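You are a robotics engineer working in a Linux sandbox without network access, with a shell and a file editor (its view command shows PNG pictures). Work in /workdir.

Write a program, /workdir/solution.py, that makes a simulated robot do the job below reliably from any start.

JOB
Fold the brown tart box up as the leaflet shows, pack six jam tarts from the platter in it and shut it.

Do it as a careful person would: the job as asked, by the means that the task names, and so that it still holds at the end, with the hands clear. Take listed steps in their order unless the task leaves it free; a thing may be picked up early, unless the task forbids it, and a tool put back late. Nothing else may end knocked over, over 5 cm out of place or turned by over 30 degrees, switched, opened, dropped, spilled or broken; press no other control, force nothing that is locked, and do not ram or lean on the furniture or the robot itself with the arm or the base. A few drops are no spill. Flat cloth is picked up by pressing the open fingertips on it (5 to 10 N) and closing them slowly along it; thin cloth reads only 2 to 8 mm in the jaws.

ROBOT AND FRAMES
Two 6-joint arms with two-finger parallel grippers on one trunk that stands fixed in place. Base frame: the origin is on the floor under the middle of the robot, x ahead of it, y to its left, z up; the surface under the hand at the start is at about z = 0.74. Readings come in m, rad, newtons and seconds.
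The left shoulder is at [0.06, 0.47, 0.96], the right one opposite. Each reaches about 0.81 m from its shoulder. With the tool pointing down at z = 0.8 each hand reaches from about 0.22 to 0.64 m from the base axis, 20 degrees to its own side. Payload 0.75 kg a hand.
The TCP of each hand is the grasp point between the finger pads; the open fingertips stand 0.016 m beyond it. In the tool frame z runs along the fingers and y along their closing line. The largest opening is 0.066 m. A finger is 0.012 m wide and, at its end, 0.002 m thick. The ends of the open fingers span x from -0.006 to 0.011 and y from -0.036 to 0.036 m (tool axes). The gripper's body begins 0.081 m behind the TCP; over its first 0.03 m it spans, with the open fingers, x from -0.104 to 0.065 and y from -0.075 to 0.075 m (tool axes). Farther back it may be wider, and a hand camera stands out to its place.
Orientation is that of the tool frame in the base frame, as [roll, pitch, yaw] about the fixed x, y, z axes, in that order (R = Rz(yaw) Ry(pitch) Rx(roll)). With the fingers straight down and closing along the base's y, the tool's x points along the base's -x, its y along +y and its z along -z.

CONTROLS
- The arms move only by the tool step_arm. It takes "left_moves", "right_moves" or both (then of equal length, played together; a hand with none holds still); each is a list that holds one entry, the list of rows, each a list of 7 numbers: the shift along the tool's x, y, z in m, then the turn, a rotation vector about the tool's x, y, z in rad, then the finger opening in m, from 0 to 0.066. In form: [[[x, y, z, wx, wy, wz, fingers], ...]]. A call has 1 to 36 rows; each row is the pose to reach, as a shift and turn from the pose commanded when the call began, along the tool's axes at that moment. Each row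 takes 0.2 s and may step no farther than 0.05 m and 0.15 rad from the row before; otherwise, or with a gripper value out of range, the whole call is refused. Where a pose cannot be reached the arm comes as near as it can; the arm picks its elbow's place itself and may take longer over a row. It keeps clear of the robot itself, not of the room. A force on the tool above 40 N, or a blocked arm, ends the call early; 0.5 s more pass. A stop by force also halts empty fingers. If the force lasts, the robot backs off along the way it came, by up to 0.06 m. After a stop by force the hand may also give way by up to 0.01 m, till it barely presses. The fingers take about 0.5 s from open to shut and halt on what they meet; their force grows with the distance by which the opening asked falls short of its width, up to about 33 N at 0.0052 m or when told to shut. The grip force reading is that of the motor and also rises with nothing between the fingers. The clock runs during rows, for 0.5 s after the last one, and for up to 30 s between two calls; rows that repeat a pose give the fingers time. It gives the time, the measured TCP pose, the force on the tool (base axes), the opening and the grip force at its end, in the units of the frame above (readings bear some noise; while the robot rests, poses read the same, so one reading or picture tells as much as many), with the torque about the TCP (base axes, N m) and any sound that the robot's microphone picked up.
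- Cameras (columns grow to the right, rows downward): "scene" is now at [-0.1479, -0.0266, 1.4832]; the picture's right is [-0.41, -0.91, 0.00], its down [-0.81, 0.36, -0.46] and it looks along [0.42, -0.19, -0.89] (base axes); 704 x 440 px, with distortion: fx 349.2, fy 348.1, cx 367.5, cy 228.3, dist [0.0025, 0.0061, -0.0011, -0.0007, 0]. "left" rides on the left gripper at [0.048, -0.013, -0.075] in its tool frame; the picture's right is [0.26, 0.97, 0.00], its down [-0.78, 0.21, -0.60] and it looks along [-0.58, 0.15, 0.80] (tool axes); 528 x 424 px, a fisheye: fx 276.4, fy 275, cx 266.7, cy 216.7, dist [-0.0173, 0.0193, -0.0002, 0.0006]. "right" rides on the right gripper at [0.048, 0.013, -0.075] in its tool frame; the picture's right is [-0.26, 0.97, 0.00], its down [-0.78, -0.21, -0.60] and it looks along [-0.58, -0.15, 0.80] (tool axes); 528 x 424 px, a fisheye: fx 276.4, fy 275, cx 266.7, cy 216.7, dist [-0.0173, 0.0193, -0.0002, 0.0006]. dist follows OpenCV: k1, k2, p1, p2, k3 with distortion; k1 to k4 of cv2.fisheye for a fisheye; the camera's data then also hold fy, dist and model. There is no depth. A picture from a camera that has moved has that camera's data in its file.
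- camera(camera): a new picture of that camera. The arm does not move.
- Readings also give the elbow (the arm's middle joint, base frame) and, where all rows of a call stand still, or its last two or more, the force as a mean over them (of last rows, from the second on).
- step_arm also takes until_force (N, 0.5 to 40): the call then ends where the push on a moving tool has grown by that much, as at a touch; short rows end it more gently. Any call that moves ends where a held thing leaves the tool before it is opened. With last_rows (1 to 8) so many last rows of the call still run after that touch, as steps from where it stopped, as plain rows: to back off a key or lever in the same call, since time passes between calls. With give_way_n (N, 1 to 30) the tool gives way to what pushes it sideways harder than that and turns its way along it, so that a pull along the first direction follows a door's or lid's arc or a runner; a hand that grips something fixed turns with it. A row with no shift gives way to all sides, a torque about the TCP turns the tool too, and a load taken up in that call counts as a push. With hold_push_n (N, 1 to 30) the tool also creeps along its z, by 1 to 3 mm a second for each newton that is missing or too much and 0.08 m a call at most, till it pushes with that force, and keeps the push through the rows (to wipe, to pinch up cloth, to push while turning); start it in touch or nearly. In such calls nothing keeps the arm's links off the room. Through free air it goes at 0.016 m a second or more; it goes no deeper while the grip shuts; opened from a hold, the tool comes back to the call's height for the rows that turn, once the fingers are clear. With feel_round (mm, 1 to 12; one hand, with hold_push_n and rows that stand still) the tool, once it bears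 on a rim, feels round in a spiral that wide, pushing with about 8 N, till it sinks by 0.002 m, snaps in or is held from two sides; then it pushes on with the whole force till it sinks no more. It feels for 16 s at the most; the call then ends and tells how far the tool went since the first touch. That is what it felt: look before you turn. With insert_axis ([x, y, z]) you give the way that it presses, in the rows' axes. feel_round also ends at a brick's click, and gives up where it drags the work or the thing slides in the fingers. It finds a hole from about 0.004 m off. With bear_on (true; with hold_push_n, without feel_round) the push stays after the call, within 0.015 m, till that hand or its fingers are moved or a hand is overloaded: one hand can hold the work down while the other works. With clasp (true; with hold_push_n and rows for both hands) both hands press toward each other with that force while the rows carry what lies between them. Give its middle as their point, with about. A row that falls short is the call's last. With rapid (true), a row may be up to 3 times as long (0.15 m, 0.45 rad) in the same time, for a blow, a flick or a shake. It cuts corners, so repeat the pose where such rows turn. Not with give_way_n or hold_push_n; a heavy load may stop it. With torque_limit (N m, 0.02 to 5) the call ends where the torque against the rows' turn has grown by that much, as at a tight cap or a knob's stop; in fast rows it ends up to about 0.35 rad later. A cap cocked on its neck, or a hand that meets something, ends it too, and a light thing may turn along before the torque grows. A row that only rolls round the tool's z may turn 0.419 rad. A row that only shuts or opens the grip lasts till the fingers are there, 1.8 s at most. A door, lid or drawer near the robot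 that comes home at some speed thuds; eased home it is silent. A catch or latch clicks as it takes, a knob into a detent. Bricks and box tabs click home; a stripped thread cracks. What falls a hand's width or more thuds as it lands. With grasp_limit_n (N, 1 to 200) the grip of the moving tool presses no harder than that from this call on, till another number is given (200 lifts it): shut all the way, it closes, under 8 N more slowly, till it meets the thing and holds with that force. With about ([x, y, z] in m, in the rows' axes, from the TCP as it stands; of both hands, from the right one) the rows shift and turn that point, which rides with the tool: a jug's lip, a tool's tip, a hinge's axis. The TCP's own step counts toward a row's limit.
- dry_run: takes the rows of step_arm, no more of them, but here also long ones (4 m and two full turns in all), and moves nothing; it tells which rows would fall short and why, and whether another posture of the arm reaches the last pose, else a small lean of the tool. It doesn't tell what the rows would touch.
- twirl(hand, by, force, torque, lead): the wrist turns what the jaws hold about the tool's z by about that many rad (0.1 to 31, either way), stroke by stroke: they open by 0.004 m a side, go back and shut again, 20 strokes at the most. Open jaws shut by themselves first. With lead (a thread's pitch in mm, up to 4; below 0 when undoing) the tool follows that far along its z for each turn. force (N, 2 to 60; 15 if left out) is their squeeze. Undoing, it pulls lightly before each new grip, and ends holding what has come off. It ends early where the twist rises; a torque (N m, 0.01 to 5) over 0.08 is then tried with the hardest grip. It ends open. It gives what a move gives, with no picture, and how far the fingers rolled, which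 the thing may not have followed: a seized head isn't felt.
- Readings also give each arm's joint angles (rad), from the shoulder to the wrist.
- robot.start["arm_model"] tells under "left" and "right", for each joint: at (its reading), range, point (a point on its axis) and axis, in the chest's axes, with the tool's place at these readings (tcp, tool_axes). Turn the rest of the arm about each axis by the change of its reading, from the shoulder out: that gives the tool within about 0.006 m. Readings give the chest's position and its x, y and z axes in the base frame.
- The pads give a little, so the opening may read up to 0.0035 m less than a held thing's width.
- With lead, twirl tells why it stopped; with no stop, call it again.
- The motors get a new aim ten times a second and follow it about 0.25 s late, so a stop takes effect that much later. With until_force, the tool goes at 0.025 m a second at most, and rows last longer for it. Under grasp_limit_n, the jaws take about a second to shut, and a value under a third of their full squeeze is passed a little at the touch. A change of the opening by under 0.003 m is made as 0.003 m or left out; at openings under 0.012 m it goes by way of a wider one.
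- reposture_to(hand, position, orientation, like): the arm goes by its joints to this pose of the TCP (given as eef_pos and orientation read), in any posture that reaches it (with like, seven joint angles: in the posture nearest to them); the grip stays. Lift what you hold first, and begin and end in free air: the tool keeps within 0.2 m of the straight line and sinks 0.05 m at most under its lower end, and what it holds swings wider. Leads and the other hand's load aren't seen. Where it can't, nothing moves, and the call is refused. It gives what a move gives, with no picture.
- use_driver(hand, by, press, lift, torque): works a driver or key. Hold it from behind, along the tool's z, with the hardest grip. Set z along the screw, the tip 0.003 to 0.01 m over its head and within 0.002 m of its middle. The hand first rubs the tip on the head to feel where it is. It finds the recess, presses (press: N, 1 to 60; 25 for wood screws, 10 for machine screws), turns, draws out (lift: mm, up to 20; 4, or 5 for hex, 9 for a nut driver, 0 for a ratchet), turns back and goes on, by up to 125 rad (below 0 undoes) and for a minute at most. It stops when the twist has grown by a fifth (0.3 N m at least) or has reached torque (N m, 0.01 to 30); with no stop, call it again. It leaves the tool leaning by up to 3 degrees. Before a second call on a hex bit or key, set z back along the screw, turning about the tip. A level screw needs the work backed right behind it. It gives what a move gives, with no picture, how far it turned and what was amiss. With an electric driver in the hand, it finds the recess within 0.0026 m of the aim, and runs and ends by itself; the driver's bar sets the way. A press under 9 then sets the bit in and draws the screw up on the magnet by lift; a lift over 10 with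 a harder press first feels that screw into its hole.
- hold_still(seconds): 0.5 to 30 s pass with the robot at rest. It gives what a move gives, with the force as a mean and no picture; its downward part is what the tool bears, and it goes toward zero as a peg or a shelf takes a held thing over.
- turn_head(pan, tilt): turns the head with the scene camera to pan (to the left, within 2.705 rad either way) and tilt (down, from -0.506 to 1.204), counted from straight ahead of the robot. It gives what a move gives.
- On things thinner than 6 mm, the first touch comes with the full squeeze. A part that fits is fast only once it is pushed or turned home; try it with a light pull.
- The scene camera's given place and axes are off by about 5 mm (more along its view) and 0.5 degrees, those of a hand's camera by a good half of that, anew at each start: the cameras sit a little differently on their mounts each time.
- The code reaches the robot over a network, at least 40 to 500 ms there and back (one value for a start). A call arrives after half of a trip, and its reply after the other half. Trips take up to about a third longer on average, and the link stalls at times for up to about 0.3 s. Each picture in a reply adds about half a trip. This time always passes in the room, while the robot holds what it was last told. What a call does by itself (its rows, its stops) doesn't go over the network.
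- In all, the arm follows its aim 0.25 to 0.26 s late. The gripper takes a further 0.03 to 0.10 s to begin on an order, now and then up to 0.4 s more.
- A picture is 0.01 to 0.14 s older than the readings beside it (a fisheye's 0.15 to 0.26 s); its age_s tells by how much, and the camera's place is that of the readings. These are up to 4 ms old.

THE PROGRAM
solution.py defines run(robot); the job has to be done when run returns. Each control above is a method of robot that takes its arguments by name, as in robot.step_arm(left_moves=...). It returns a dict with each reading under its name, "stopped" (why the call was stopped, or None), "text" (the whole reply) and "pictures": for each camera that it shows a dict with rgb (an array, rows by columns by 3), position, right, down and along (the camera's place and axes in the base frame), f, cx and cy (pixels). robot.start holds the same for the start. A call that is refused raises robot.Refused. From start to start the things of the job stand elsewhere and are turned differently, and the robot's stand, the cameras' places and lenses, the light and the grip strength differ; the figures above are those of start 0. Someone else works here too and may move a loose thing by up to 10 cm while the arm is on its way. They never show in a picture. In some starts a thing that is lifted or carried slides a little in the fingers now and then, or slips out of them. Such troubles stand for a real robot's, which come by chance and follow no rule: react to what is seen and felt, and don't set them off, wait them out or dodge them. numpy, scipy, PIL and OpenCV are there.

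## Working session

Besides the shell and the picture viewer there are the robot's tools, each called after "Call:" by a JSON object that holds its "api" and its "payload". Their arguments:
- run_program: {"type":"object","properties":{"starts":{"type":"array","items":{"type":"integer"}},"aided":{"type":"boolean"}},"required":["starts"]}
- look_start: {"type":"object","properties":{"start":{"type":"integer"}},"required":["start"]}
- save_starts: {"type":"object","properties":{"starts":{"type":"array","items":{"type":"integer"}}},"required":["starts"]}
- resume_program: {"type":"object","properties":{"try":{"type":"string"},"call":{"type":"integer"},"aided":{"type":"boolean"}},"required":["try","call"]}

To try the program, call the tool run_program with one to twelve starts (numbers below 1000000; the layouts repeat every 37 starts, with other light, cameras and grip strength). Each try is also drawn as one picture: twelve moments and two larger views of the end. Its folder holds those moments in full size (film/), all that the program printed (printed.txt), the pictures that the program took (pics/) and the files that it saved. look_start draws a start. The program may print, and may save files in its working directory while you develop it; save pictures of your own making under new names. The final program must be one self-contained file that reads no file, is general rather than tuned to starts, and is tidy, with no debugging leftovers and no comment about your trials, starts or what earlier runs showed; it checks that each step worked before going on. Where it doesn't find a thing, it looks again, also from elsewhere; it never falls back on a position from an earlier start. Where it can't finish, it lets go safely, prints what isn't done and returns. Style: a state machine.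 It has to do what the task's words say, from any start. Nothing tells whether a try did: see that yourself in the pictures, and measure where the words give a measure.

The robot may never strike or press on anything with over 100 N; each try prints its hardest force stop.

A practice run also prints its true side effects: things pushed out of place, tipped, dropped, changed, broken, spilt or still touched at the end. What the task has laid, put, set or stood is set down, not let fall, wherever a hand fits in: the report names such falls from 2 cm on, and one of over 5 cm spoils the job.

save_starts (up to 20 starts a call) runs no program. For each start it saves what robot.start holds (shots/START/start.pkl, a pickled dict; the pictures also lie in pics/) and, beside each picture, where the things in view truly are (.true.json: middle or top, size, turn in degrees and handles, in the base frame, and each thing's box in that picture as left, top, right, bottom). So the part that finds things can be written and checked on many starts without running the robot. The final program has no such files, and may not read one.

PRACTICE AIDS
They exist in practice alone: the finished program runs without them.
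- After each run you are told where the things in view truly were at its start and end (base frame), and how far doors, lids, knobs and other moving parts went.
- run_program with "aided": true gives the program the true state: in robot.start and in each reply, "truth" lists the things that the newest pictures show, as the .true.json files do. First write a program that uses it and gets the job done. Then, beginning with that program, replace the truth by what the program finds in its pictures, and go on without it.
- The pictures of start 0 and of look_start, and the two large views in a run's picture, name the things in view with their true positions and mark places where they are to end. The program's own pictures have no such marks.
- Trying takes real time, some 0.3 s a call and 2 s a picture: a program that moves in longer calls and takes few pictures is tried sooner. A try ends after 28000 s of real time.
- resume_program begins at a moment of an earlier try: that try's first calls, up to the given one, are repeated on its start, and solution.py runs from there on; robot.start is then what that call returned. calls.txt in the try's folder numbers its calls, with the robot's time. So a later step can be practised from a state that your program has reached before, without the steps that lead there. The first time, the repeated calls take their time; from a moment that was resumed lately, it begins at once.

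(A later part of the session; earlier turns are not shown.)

```bash
cd /workdir; ls; ls dev; ls runs | tail -5; cat solution.py; cat dev/ex.py
```

```text
dev
pics
runs
shots
solution.py
start0
__pycache__
ba.py
ba2.py
base.py
cam.py
dbg.py
ex.py
fit0.py
kin.py
lib.py
mont.py
p1_geometry.py
p2_box.py
p3_vision.py
p4_motion.py
030_start2
031_start2
032_start2
033_start2
034_start2
import sys;sys.path.insert(0,'/workdir/dev')
from ex import *
def sweep(c,L,a_):
    rig=c.rig;a=c.arm;h=c.h;c.a=a_;d=L+a_;w=d+4;e=rig.estimate
    c.approach(0,w,z=60);c.down(0,w,36);ax=e.axes@cross(c.out,EZ)
    for dz in list(np.arange(1.5,-1.6,-.375))+list(np.arange(-1.125,1.6,.375)):
        r=(dz-3)/w/DEG;rig.play({h:a.through([c.P(r,w)])});c.roll=r
        ti,to=inB(e,tip(a,-c.s)),inB(e,tip(a,c.s))
        print('%.2f dz %.2f zi %.2f zo %.2f T %.2f Fz %.1f'%(dz,to[2]-ti[2]+3,ti[2],to[2],np.array(rig.reply[h+'_torque'])@ax,a.force[2]))
    c.up(60)
def run(robot):
    rig=restore(robot,'016_start2',20)
    e=rig.estimate;h='right';a=rig.arms[h]
    sweep(Crease(rig,h,(96.5,0),EX,8,['left side'],rolls=(-5,25)),43.5,14)
    sweep(Crease(rig,h,(0,-338.5),-EY,8,['lid flap'],rolls=(-5,25)),35.3,20)
from dbg import *
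VERB=0
def cam_pose(hand,eye,target,up):
    """tool pose that puts the camera at eye with target at picture's upper middle"""
    s=-SIDE[hand];v=unit([-0.2,-0.15*s,0.9]);d=unit(target-eye)
    A=tool_axes(v,EY);B=tool_axes(d,up);R=B@A.T
    return eye-R@np.array([.048,.013*s,-.075]),R
def calibrate(rig):
    e=rig.estimate
    rig.reposture('left',inverse('left',np.array([.33,.40,1.05]),DOWN))
    rig.reposture('right',inverse('right',np.array([.45,-.55,1.08]),DOWN))
    p=rig.picture('scene');sc,xy,yaw=find_flat_blank(p);e.put_box(xy,yaw,.012,.04);print(sc,e.fit(p))
    h='right';a=rig.arms[h]
    for eye,tg,tw in(((0,-.1,.3),(0,-.08,0),0),((-.1,.08,.2),(0,.06,0),.6),((.08,-.0,.17),(0,.04,0),-.6),((-.05,-.25,.2),(0,-.2,0),1.3),((0.0,-.1,.2),(0,.0,0),-1.2)):
        P,R=cam_pose(h,e.origin+e.axes@eye,e.origin+e.axes@tg,rot_z(tw)@EY)
        q=inverse(h,P,R,a.aimed_joints)
        rig.play({h:a.swing(q)});p=rig.picture(h);nf=e.fit_fingers(p,a.width);sh=e.fit(p)
        print(nf,round(sh,2),len(p.matched),e.x[OFFSETS[h]]/DEG,e.x[MOUNT[h]][:3]/MM,e.origin/MM,round(e.yaw/DEG,2),(a.pose[0]-a.aimed_pose[0])/MM)
    print(truth(rig.robot))

def B(e,x,y,z):
    """box frame in mm, z above the table"""
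    return e.origin+e.axes@np.array([x,y,z-1.5])*MM
def inB(e,p): return e.axes.T@(p-e.origin)/MM+[0,0,1.5]
def tip(arm,s,pose=None):
    p,R=pose or arm.pose
    return p+R@[.00415,s*arm.width/2,.0162]
def at_tip(point,R,s,w):
    return point-R@[.00415,s*w/2,.0162]
def state(rig,h,tag=''):
    a=rig.arms[h];e=rig.estimate
    print(rig.robot.n,tag,'tip+',inB(e,tip(a,1)),'tip-',inB(e,tip(a,-1)),'w %.1f'%(a.width/MM),'sq',a.squeeze,'F',e.axes.T@a.force,'err',e.axes.T@(a.pose[0]-a.aimed_pose[0])/MM)
def look(rig,cam='scene'):
    p=rig.picture(cam);print('   ',rig.robot.n,truth(rig.robot));return p
def relocate(rig,h,sp=(.01,.05)):
    e=rig.estimate;e.loosen_box(*sp);p=rig.picture(h);sh=e.fit(p);keep(rig,p,'loc');VERB and print('   fit',rig.robot.n,round(sh,2),len(p.matched),e.origin/MM,round(e.yaw/DEG,1),truth(rig.robot));return p
def calibrate_left(rig):
    e=rig.estimate;h='left';a=rig.arms[h]
    for eye,tg,tw in(((0,.28,.22),(0,.08,0),0),((-.06,.22,.16),(0,.1,0),.7),((.06,.3,.14),(0,.12,0),-.7),((0,.32,.12),(0,.14,0),1.5)):
        P,R=cam_pose(h,e.origin+e.axes@eye,e.origin+e.axes@tg,rot_z(tw)@EY)
        q=inverse(h,P,R,a.aimed_joints)
        rig.play({h:a.swing(q)});p=rig.picture(h);nf=e.fit_fingers(p,a.width);sh=e.fit(p)
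        print(nf,round(sh,2),len(p.matched),e.x[OFFSETS[h]]/DEG,e.x[MOUNT[h]][:3]/MM,e.origin/MM,round(e.yaw/DEG,2))

class Crease:
    """experiment helper: inner tip pinned a mm inside crease point c; out = outward dir (box frame)"""
    def __init__(s,rig,h,c,out,a,tn,rolls=(-3,15,35),sign=None,pitch=0):
        s.rig,s.h,s.c,s.out,s.a,s.tn,s.pitch=rig,h,np.array(c,float),np.array(out,float),a,tn,pitch;s.e=rig.estimate;s.arm=rig.arms[h]
        best=None
        for k in ((1,-1) if sign is None else (sign,)):
            s.s=k;q=inverse(h,*s.P(rolls[0],50)[:2]);m=9
            for r in np.linspace(rolls[0],rolls[-1],12): q2=inverse(h,*s.P(r,50)[:2],q);m=min(m,joint_margin(q2),abs(q2[4])-.1);q=q2
            if best is None or m>best[0]: best=(m,k)
        s.s=best[1];s.roll=rolls[0];print('   margin',best)
    def R(s,roll):
        e=s.e;return rot(e.axes@cross(s.out,EZ)*roll*DEG)@rot(e.axes@s.out*s.pitch*DEG)@tool_axes(-EZ,s.s*e.axes@s.out)
    def P(s,roll,w,g=None,z=3.5):
        R=s.R(roll);p=s.c-s.a*s.out[:2];k=-np.sign(R[2,0])*.005 if abs(s.pitch)>1e-6 else 0
        flat=s.e.axes@tool_axes(-EZ,s.s*s.out)[:,0]
        return at_tip(B(s.e,*p,z)+k*(flat-R[:,0]),R,-s.s,w*MM),R,(w if g is None else g)*MM
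    def brief(s,tag,pic=True):
        rig,a,e=s.rig,s.arm,s.e
        if pic: rig.robot.camera(camera=s.h)
        ti=inB(e,tip(a,-s.s));an=[rig.robot.truth.get(t,{'now':-9})['now'] if t in rig.robot.fresh else None for t in s.tn] if pic else None
        R=e.axes.T@a.pose[1];th=np.arcsin(s.s*R[2,1])/DEG
        print(rig.robot.n,tag,'th %.1f'%th,'a %.1f z %.1f'%((s.c-ti[:2])@s.out[:2],ti[2]),'ang',an,'w %.1f'%(a.width/MM),'sq',a.squeeze,'F',e.axes.T@a.force);return an
    def approach(s,roll,w,z=75,locate=True):
        rig,a,h=s.rig,s.arm,s.h
        rig.play({h:a.swing(inverse(h,*s.P(roll,w,z=z)[:2]),w*MM)},grasp_limit_n=200)
        if locate: relocate(rig,h,(.003,.01))
    def down(s,roll,w,push=30):
        rig,a,h=s.rig,s.arm,s.h
        rig.play({h:a.line(*s.P(roll,w,z=7))},rest=1);rig.settle(h)
        rig.play({h:a.line(*s.P(roll,w,z=4))});a.push=-push*EZ
        rig.play({h:a.line(*s.P(roll,w))},rest=1);s.roll=roll
    def grip(s,N,w,rows=6):
        s.rig.play({s.h:s.arm.through([s.P(s.roll,w,0)]*rows)},grasp_limit_n=N)
    def rock(s,rolls,N,every=1,rest=0):
        for i,r in enumerate(rolls):
            s.rig.play({s.h:s.arm.through([s.P(r,s.arm.width/MM,0)])},rest=rest,grasp_limit_n=N);s.roll=r;s.brief('rock %d'%r,(i+1)%every==0 or i==len(rolls)-1)
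    def open(s,w,roll=None):
        a=s.arm;w0=a.width/MM;roll=s.roll if roll is None else roll
        n=max(3,int(abs(w-w0)/8)+1);m=int(abs(roll-s.roll)/6)+1
        s.rig.play({s.h:a.through([s.P(s.roll,w0+(w-w0)*k/n) for k in range(1,n+1)]+[s.P(s.roll+(roll-s.roll)*k/m,w) for k in range(1,m+1)])},rest=1);s.roll=roll
    def up(s,z=80):
        a=s.arm;w=a.width/MM
        a.push=a.push/2;s.rig.play({s.h:a.through([s.P(s.roll,w)])});a.push=np.zeros(3)
        s.rig.play({s.h:a.through([s.P(s.roll,w,z=6)])+a.line(*s.P(s.roll,w,z=z),step=.02)})
def guess(rig,fold,deg,sp=10): rig.estimate.forget(ANGLE[fold],deg*DEG,sp*DEG)
def angles(rig): return {k:round(rig.estimate.angle(k)/DEG,1) for k in FOLDS if abs(rig.estimate.angle(k))>.005}
```

```bash
cd /workdir/dev; cat p1_geometry.py p2_box.py p4_motion.py
```

```text
import itertools

import cv2
import numpy as np
from scipy.ndimage import map_coordinates
from scipy.spatial.transform import Rotation

# ---------------------------------------------------------------- geometry

MM = 0.001
DEG = np.pi / 180
EX, EY, EZ = np.eye(3)
TABLE_Z = 0.74


def unit(v):
    v = np.asarray(v, float)
    return v / (np.linalg.norm(v, axis=-1, keepdims=True) + 1e-12)


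def cross(a, b):
    a, b = np.asarray(a), np.asarray(b)
    return a[..., [1, 2, 0]] * b[..., [2, 0, 1]] - a[..., [2, 0, 1]] * b[..., [1, 2, 0]]


def rot(vector):
    return cv2.Rodrigues(np.asarray(vector, float))[0]


def rotvec(matrix):
    return Rotation.from_matrix(matrix).as_rotvec()


def rot_y(a):
    c, s = np.cos(a), np.sin(a)
    return np.array([[c, 0, s], [0, 1.0, 0], [-s, 0, c]])


def rot_z(a):
    c, s = np.cos(a), np.sin(a)
    return np.array([[c, -s, 0], [s, c, 0], [0, 0, 1.0]])


def wrap(angle, period=2 * np.pi):
    return (angle + period / 2) % period - period / 2


def tool_axes(along, closing):
    """Tool orientation with the fingers along one vector, closing along another."""
    z = unit(along)
    y = unit(closing - z * (z @ closing))
    return np.column_stack([cross(y, z), y, z])


DOWN = tool_axes(-EZ, EY)

# ---------------------------------------------------------------- arm kinematics

HANDS = ("left", "right")
SIDE = {"left": 1.0, "right": -1.0}
OTHER = {"left": "right", "right": "left"}
JOINT_MIN = np.array([-3.05, -1.81, 0.30, -3.05, -1.83, -3.05])
JOINT_MAX = np.array([3.05, 1.22, 3.10, 3.05, 2.19, 3.05])
UPPER_ARM = np.array([0.0595, 0.0, 0.3])
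FOREARM = 0.3
WRIST_TO_TCP = 0.1998


def shoulder(hand):
    return np.array([0.06, 0.47 * SIDE[hand], 0.96])


def chain(hand, q):
    """TCP position and axes, then a point on each joint's axis and that axis."""
    k, top = -SIDE[hand], shoulder(hand)
    r0 = rot_z(k * q[0])
    r2 = r0 @ rot_y(q[1] + q[2])
    elbow = top + r0 @ rot_y(q[1]) @ UPPER_ARM
    wrist = elbow + r2[:, 2] * FOREARM
    r3 = r2 @ rot_z(k * q[3])
    r5 = r3 @ rot_y(q[4]) @ rot_z(k * q[5])
    points = np.array([top, top, elbow, wrist, wrist, wrist])
    axes = np.array([k * EZ, r0[:, 1], r0[:, 1], k * r2[:, 2], r3[:, 1], k * r5[:, 2]])
    return wrist + r5[:, 2] * WRIST_TO_TCP, r5, points, axes


def forward(hand, q):
    return chain(hand, q)[:2]


def inverse(hand, position, axes, like=None):
    """Joint angles for a pose, with the wrist posture nearest to `like`."""
    k = -SIDE[hand]
    w = position - axes[:, 2] * WRIST_TO_TCP - shoulder(hand)
    a, crank = np.linalg.norm(UPPER_ARM), np.arctan2(UPPER_ARM[0], UPPER_ARM[2])
    bend = np.arccos(np.clip((w @ w - a * a - FOREARM ** 2) / (2 * a * FOREARM), -1, 1))
    yaw = np.arctan2(w[1], w[0])
    q1 = (np.arctan2(np.hypot(w[0], w[1]), w[2]) - crank
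          - np.arctan2(FOREARM * np.sin(bend), a + FOREARM * np.cos(bend)))
    q2 = bend + crank
    m = (rot_z(yaw) @ rot_y(q1 + q2)).T @ axes
    options = [np.array([k * yaw, q1, q2, k * np.arctan2(s * m[1, 2], s * m[0, 2]),
                         s * np.arccos(np.clip(m[2, 2], -1, 1)),
                         k * np.arctan2(s * m[2, 1], -s * m[2, 0])]) for s in (1, -1)]
    if like is None:
        return min(options, key=lambda q: abs(q[3]))
    return min((like + wrap(q - like) for q in options), key=lambda q: abs(q - like).sum())


def joint_margin(q):
    return min((q - JOINT_MIN).min(), (JOINT_MAX - q).min())


def gravity_torque(hand, q):
    """Rough torque of the links' weight about each joint."""
    _, axes, points, joint_axes = chain(hand, q)
    masses = ((0.8, (points[1] + points[2]) / 2, 2), (0.9, 0.4 * points[2] + 0.6 * points[3], 3),
              (0.9, points[3] + 0.09 * axes[:, 2], 6))
    torque = np.zeros(6)
    for mass, centre, joints in masses:
        torque[:joints] += (cross(centre - points, -9.8 * mass * EZ) * joint_axes).sum(1)[:joints]
    return torque

# ---------------------------------------------------------------- the box
# Box frame: origin in the middle of the floor panel, halfway through the card;
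# y points to the front wall, z up.  "Far" is the +x side, "near" the -x side.

HALF_CARD = 1.5 * MM
SIDE_X, EAR_Y, FRONT_Y, TOP_Y, INNER_Y = 96.5, 98.2, 101.7, 144.7, 151.5
BACK_Y, LID_Y, FLAP_Y, WING_X = -101.6, -145.0, -338.5, 91.8


class Panel:
    """A stiff piece of the blank.  The outline is in mm, as it lies flat."""

    def __init__(self, parent, pivot, axis, outline, creases):
        self.parent = parent
        self.pivot = np.array([*pivot, 0.0]) * MM
        self.axis = np.array([*axis, 0.0])
        self.outline = np.array(outline, float) * MM
        self.creases = creases          # sides of the outline that are not cut edges


def make_panels():
    def both(half):
        return half + [(-x, y) for x, y in reversed(half)]

    panels = {
        "floor": Panel(None, (0, 0), (1, 0), both([(SIDE_X, FRONT_Y), (SIDE_X, BACK_Y)]), (0, 1, 2, 3)),
        "front": Panel("floor", (0, FRONT_Y), (1, 0), both([(98.5, TOP_Y), (98.5, FRONT_Y)]), (1, 3)),
        "top": Panel("front", (0, TOP_Y), (1, 0), both([(94, INNER_Y), (94, TOP_Y)]), (1, 3)),
        "inner": Panel("top", (0, INNER_Y), (1, 0), both(
            [(37, 192.8), (39, 195.8), (67, 195.8), (69, 192.8), (91.3, 192.8), (94, INNER_Y)]), (5,)),
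        "back": Panel("floor", (0, BACK_Y), (-1, 0), both([(SIDE_X, BACK_Y), (SIDE_X, LID_Y)]), (1, 3)),
        "lid": Panel("back", (0, LID_Y), (-1, 0), both([(WING_X, LID_Y), (WING_X, FLAP_Y)]), (0, 1, 2, 3)),
        "flap": Panel("lid", (0, FLAP_Y), (-1, 0), both([(87.6, FLAP_Y), (75.6, -373.8)]), (3,)),
    }
    for name, s in (("far", 1), ("near", -1)):
        def half(parent, pivot, axis, outline, creases):
            return Panel(parent, (s * pivot[0], pivot[1]), axis, [(s * x, y) for x, y in outline], creases)

        side = name + " side"
        panels[side] = half("floor", (SIDE_X, 0), (0, -s), [
            (SIDE_X, EAR_Y), (140, EAR_Y), (140, -EAR_Y), (SIDE_X, -EAR_Y)], (0, 2, 3))
        panels[name + " front ear"] = half(side, (119, EAR_Y), (1, 0), [
            (100, EAR_Y), (100, 154.3), (128, 154.3), (138.1, 134.3), (138.1, EAR_Y)], (4,))
        panels[name + " back ear"] = half(side, (119, -EAR_Y), (-1, 0), [
            (100, -EAR_Y), (100, -149.6), (128, -149.6), (138.1, -129.4), (138.1, -EAR_Y)], (4,))
        panels[name + " wing"] = half("lid", (WING_X, -240), (0, -s), [
            (WING_X, -151), (102.4, -154.5), (111.9, -162.9), (127.3, -189), (127.3, -318.7),
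            (WING_X, -333)], (5,))
    return panels


PANELS = make_panels()
NAMES = list(PANELS)
FOLDS = NAMES[1:]
SLOTS = [np.array([(s * 35, 92.8), (s * 71.5, 92.8), (s * 71.5, 97.2), (s * 35, 97.2)]) * MM for s in (1, -1)]


def panel_poses(origin, axes, angles):
    """For each panel the (R, t) that takes its flat coordinates to the base frame."""
    poses = {"floor": (axes, origin)}
    for name in FOLDS:
        panel = PANELS[name]
        r, t = poses[panel.parent]
        turn = rot(panel.axis * angles.get(name, 0.0))
        poses[name] = (r @ turn, t + r @ (panel.pivot - turn @ panel.pivot))
    return poses


def inside(outline, points, margin=0.0):
    """Which 2-D points lie within the convex hull of an outline, by at least a margin."""
    hull = cv2.convexHull(outline.astype(np.float32))[:, 0].astype(float)
    along = unit(np.roll(hull, -1, 0) - hull)
    inward = along[:, ::-1] * [-1, 1]
    return (points @ inward.T - (hull * inward).sum(1) > margin).all(1)


def sample_cut_edges():
    """Points along all cut edges: panel, edge number, flat position and outward normal."""
    rings = [(name, p.outline, p.creases, 1) for name, p in PANELS.items()]
    rings += [("floor", slot, (), -1) for slot in SLOTS]
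    rows, edge = [], 0
    for name, outline, creases, sense in rings:
        following = np.roll(outline, -1, 0)
        sense *= np.sign((outline[:, 0] * following[:, 1] - outline[:, 1] * following[:, 0]).sum())
        for i, (a, b) in enumerate(zip(outline, following)):
            length = np.linalg.norm(b - a)
            if i in creases or length < 4.2 * MM:
                continue
            normal = sense * unit(b - a)[::-1] * [1, -1]
            count = max(1, int(length / (4 * MM)))
            rows += [(NAMES.index(name), edge, *(a + (b - a) * (k + 0.5) / count), 0, *normal, 0)
                     for k in range(count)]
            edge += 1
    rows = np.array(rows)
    return rows[:, 0].astype(int), rows[:, 1].astype(int), rows[:, 2:5], rows[:, 5:8]


EDGE_PANEL, EDGE_NUMBER, EDGE_POINT, EDGE_NORMAL = sample_cut_edges()


def first_hit(poses, eye, directions):
    """For rays from the eye: the distance to the nearest panel's face, and that panel."""
    best, which = np.full(len(directions), np.inf), np.full(len(directions), -1)
    for i, name in enumerate(NAMES):
        r, t = poses[name]
        start, d = (eye - t) @ r, directions @ r
        with np.errstate(divide="ignore", invalid="ignore"):
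            reach = (np.sign(start[2]) * HALF_CARD - start[2]) / d[:, 2]
            spot = start[:2] + d[:, :2] * reach[:, None]
            hit = (reach > 0) & (reach < best) & inside(PANELS[name].outline, spot)
            if name == "floor":
                hit &= ~inside(SLOTS[0], spot) & ~inside(SLOTS[1], spot)
        best[hit], which[hit] = reach[hit], i
    return best, which

# ---------------------------------------------------------------- moving the arms

OPEN = 0.066
TIP = 0.016                                 # the fingertips beyond the TCP
SAG = np.array([0, 0.145, 0.13, 0.65, 0.5, 0]) * DEG            # per N m of weight
GIVE = np.array([0.6, 0.145, 0.13, 0.65, 0.5, 2.5]) * DEG       # per N m of load
PLAY = np.array([0.3, 0.22, 0.28, 0.13, 0.12, 0.28]) * DEG      # half the dead band of friction
PLAY_BY_LOAD = np.array([0, 0.065, 0.05, 0, 0, 0]) * DEG
MOST_ROWS = 36


class Trouble(Exception):
    """A step didn't work."""


class Arm:
    """What is known of one arm: readings, the pose it aims at, and the command that gets it there."""

    def __init__(self, hand, estimate, reply):
        self.hand, self.estimate = hand, estimate
        self.read(reply)
        self.grip = OPEN
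        self.push = np.zeros(3)         # the force that the fingertips are to press with
        self.slack = np.zeros(6)        # where the joints stand in their dead bands
        self.bias = np.zeros(6)         # what the model of sag and friction misses here
        self.aim = self.joints.copy()
        self.command = self.joints - SAG * gravity_torque(hand, self.joints)

    def read(self, reply):
        hand = self.hand
        self.tool_reading = (np.array(reply[hand + "_eef_pos"]),
                             Rotation.from_euler("xyz", reply[hand + "_orientation"]).as_matrix())
        rough = np.delete(reply[hand + "_joint angles"], 2)
        fine = inverse(hand, *self.tool_reading, rough)
        self.joints = fine if abs(fine - rough).max() < 0.005 else rough
        self.force = np.array(reply.get(hand + "_mean force", reply[hand + "_ft_force"]))
        self.width = reply[hand + "_grip_width"]
        self.squeeze = reply[hand + "_gripper_force"]

    @property
    def true_joints(self):
        return self.estimate.true_joints(self.hand, self.joints)

    @property
    def pose(self):
        """Where the TCP truly is."""
        return forward(self.hand, self.true_joints)

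    @property
    def aimed_joints(self):
        return self.estimate.true_joints(self.hand, self.aim)

    @property
    def aimed_pose(self):
        return forward(self.hand, self.aimed_joints)

    def restart(self):
        """After a stop the robot takes the place it has got to as its command."""
        self.aim, self.slack = self.joints.copy(), np.zeros(6)
        self.command = self.joints - SAG * gravity_torque(self.hand, self.joints) + self.bias

    def commands(self, path):
        """Commands, with sag and friction made up for, for a list of (true joints, opening)."""
        result = []
        for q, grip in path:
            aim = self.estimate.reading_for(self.hand, q)
            load = gravity_torque(self.hand, aim)
            band = PLAY + PLAY_BY_LOAD * abs(load)
            if self.push.any():
                self.slack *= 0.7
            else:
                self.slack = np.clip(self.slack + 8 * (aim - self.aim), -band, band)
            self.bias *= np.exp(-abs(aim - self.aim).max() / 0.8)
            self.aim, self.grip = aim, self.grip if grip is None else float(np.clip(grip, 0, OPEN))
            tcp, tool, points, joint_axes = chain(self.hand, q)
            effort = cross(joint_axes, tcp + TIP * tool[:, 2] - points) @ self.push
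            result.append((aim - SAG * load + GIVE * effort + self.slack + self.bias, self.grip))
        return result

    def correct(self):
        """Learns from how far the joints are off their aims; only for an arm that touches nothing."""
        error = self.aim - self.joints
        band = PLAY + PLAY_BY_LOAD * abs(gravity_torque(self.hand, self.aim))
        off = abs(error) > np.array([0.05, 0.05, 0.07, 0.15, 0.12, 0.25]) * DEG
        onward = self.slack * np.sign(error) > 0.8 * band
        self.bias = np.clip(self.bias + off * error * np.where(onward, 1.0, 0.5), -1.5 * DEG, 1.5 * DEG)
        self.slack = np.where(off, np.sign(error) * band, self.slack)

    def rows(self, commands):
        position, axes = forward(self.hand, self.command)
        result = []
        for q, grip in commands:
            p, r = forward(self.hand, q)
            result.append([*map(float, axes.T @ (p - position)), *map(float, rotvec(axes.T @ r)), grip])
        self.command = commands[-1][0]
        return [result]

    def line(self, position, axes=None, grip=None, step=0.03, turn=0.1, start=None):
        """A straight path to a pose, as true joints."""
        q = self.aimed_joints if start is None else start
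        p0, r0 = forward(self.hand, q)
        spin = np.zeros(3) if axes is None else rotvec(r0.T @ axes)
        count = max(1, int(np.ceil(max(np.linalg.norm(position - p0) / step, np.linalg.norm(spin) / turn))))
        return self.through([(p0 + (position - p0) * k / count, r0 @ rot(spin * k / count), grip)
                             for k in range(1, count + 1)], q)

    def through(self, poses, start=None):
        """A path through (position, axes, opening), as true joints."""
        q, path = self.aimed_joints if start is None else start, []
        for position, axes, grip in poses:
            q = inverse(self.hand, position, axes, q)
            if joint_margin(q) < 0:
                raise Trouble(f"the {self.hand} hand can't reach {np.round(position, 3)}")
            path.append((q, grip))
        return path

    def swing(self, goal, grip=None, start=None):
        """A path that is straight in the joints."""
        q = self.aimed_joints if start is None else start
        poses = [forward(self.hand, q + (goal - q) * t) for t in np.linspace(0, 1, 21)]
        pace = max(max(np.linalg.norm(b[0] - a[0]) / 0.036, np.linalg.norm(rotvec(a[1].T @ b[1])) / 0.115)
                   for a, b in zip(poses, poses[1:]))
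        count = max(1, int(np.ceil(max(20 * pace, abs(goal - q).max() / 0.15))))
        return [(q + (goal - q) * k / count, grip) for k in range(1, count + 1)]


class Rig:
    """The robot: both arms, the cameras and the estimate that they feed."""

    def __init__(self, robot):
        self.robot = robot
        self.estimate = Estimate()
        self.arms = {hand: Arm(hand, self.estimate, robot.start) for hand in HANDS}
        self.heard = ""

    def take(self, reply):
        for arm in self.arms.values():
            arm.read(reply)
        self.reply = reply
        self.heard += reply["text"]
        return reply

    def play(self, paths, rest=0, **options):
        """Plays paths of one or both hands together.  Returns why the robot stopped, if it did."""
        length = max(len(path) for path in paths.values()) + rest
        paths = {hand: path + path[-1:] * (length - len(path)) for hand, path in paths.items()}
        first = 0
        while first < length:
            count = self.rows_that_fit(paths, first, length)
            moves = {hand + "_moves": self.arms[hand].rows(self.arms[hand].commands(path[first:first + count]))
                     for hand, path in paths.items()}
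            reply = self.take(self.robot.step_arm(**moves, **options))
            if reply["stopped"] or "out of reach" in reply["text"]:
                for hand in paths:
                    self.arms[hand].restart()
                return reply["stopped"] or "out of reach"
            first += count
        return None

    @staticmethod
    def rows_that_fit(paths, first, length):
        count = min(MOST_ROWS, length - first)
        for hand, path in paths.items():
            start = forward(hand, path[first][0])[1]
            for k in range(count):
                if np.linalg.norm(rotvec(start.T @ forward(hand, path[first + k][0])[1])) > 2.5:
                    count = k
                    break
        return count

    def settle(self, hand, within=0.8 * MM, tries=4):
        """Brings a free hand to its aim."""
        arm = self.arms[hand]
        for _ in range(tries):
            if np.linalg.norm(arm.pose[0] - arm.aimed_pose[0]) < within:
                return
            arm.correct()
            if self.play({hand: [(arm.aimed_joints, None)]}, rest=1):
                return

    def reposture(self, hand, q):
        """Goes to a posture by the joints, which also makes the command known exactly."""
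        arm = self.arms[hand]
        arm.bias[:] = 0
        command = arm.commands([(q, None)])[0][0]
        position, axes = forward(hand, command)
        self.take(self.robot.reposture_to(
            hand=hand, position=position.tolist(), like=np.insert(command, 2, 0).tolist(),
            orientation=Rotation.from_matrix(axes).as_euler("xyz").tolist()))
        arm.command = command

    def picture(self, camera):
        data = self.robot.camera(camera=camera)["pictures"][camera]
        if camera == "scene":
            picture = Picture(camera, data)
        else:
            self.take(self.robot.hold_still(seconds=0.5))
            arm = self.arms[camera]
            picture = Picture(camera, data, arm.joints, arm.tool_reading)
        self.estimate.place_camera(picture)
        return picture
```

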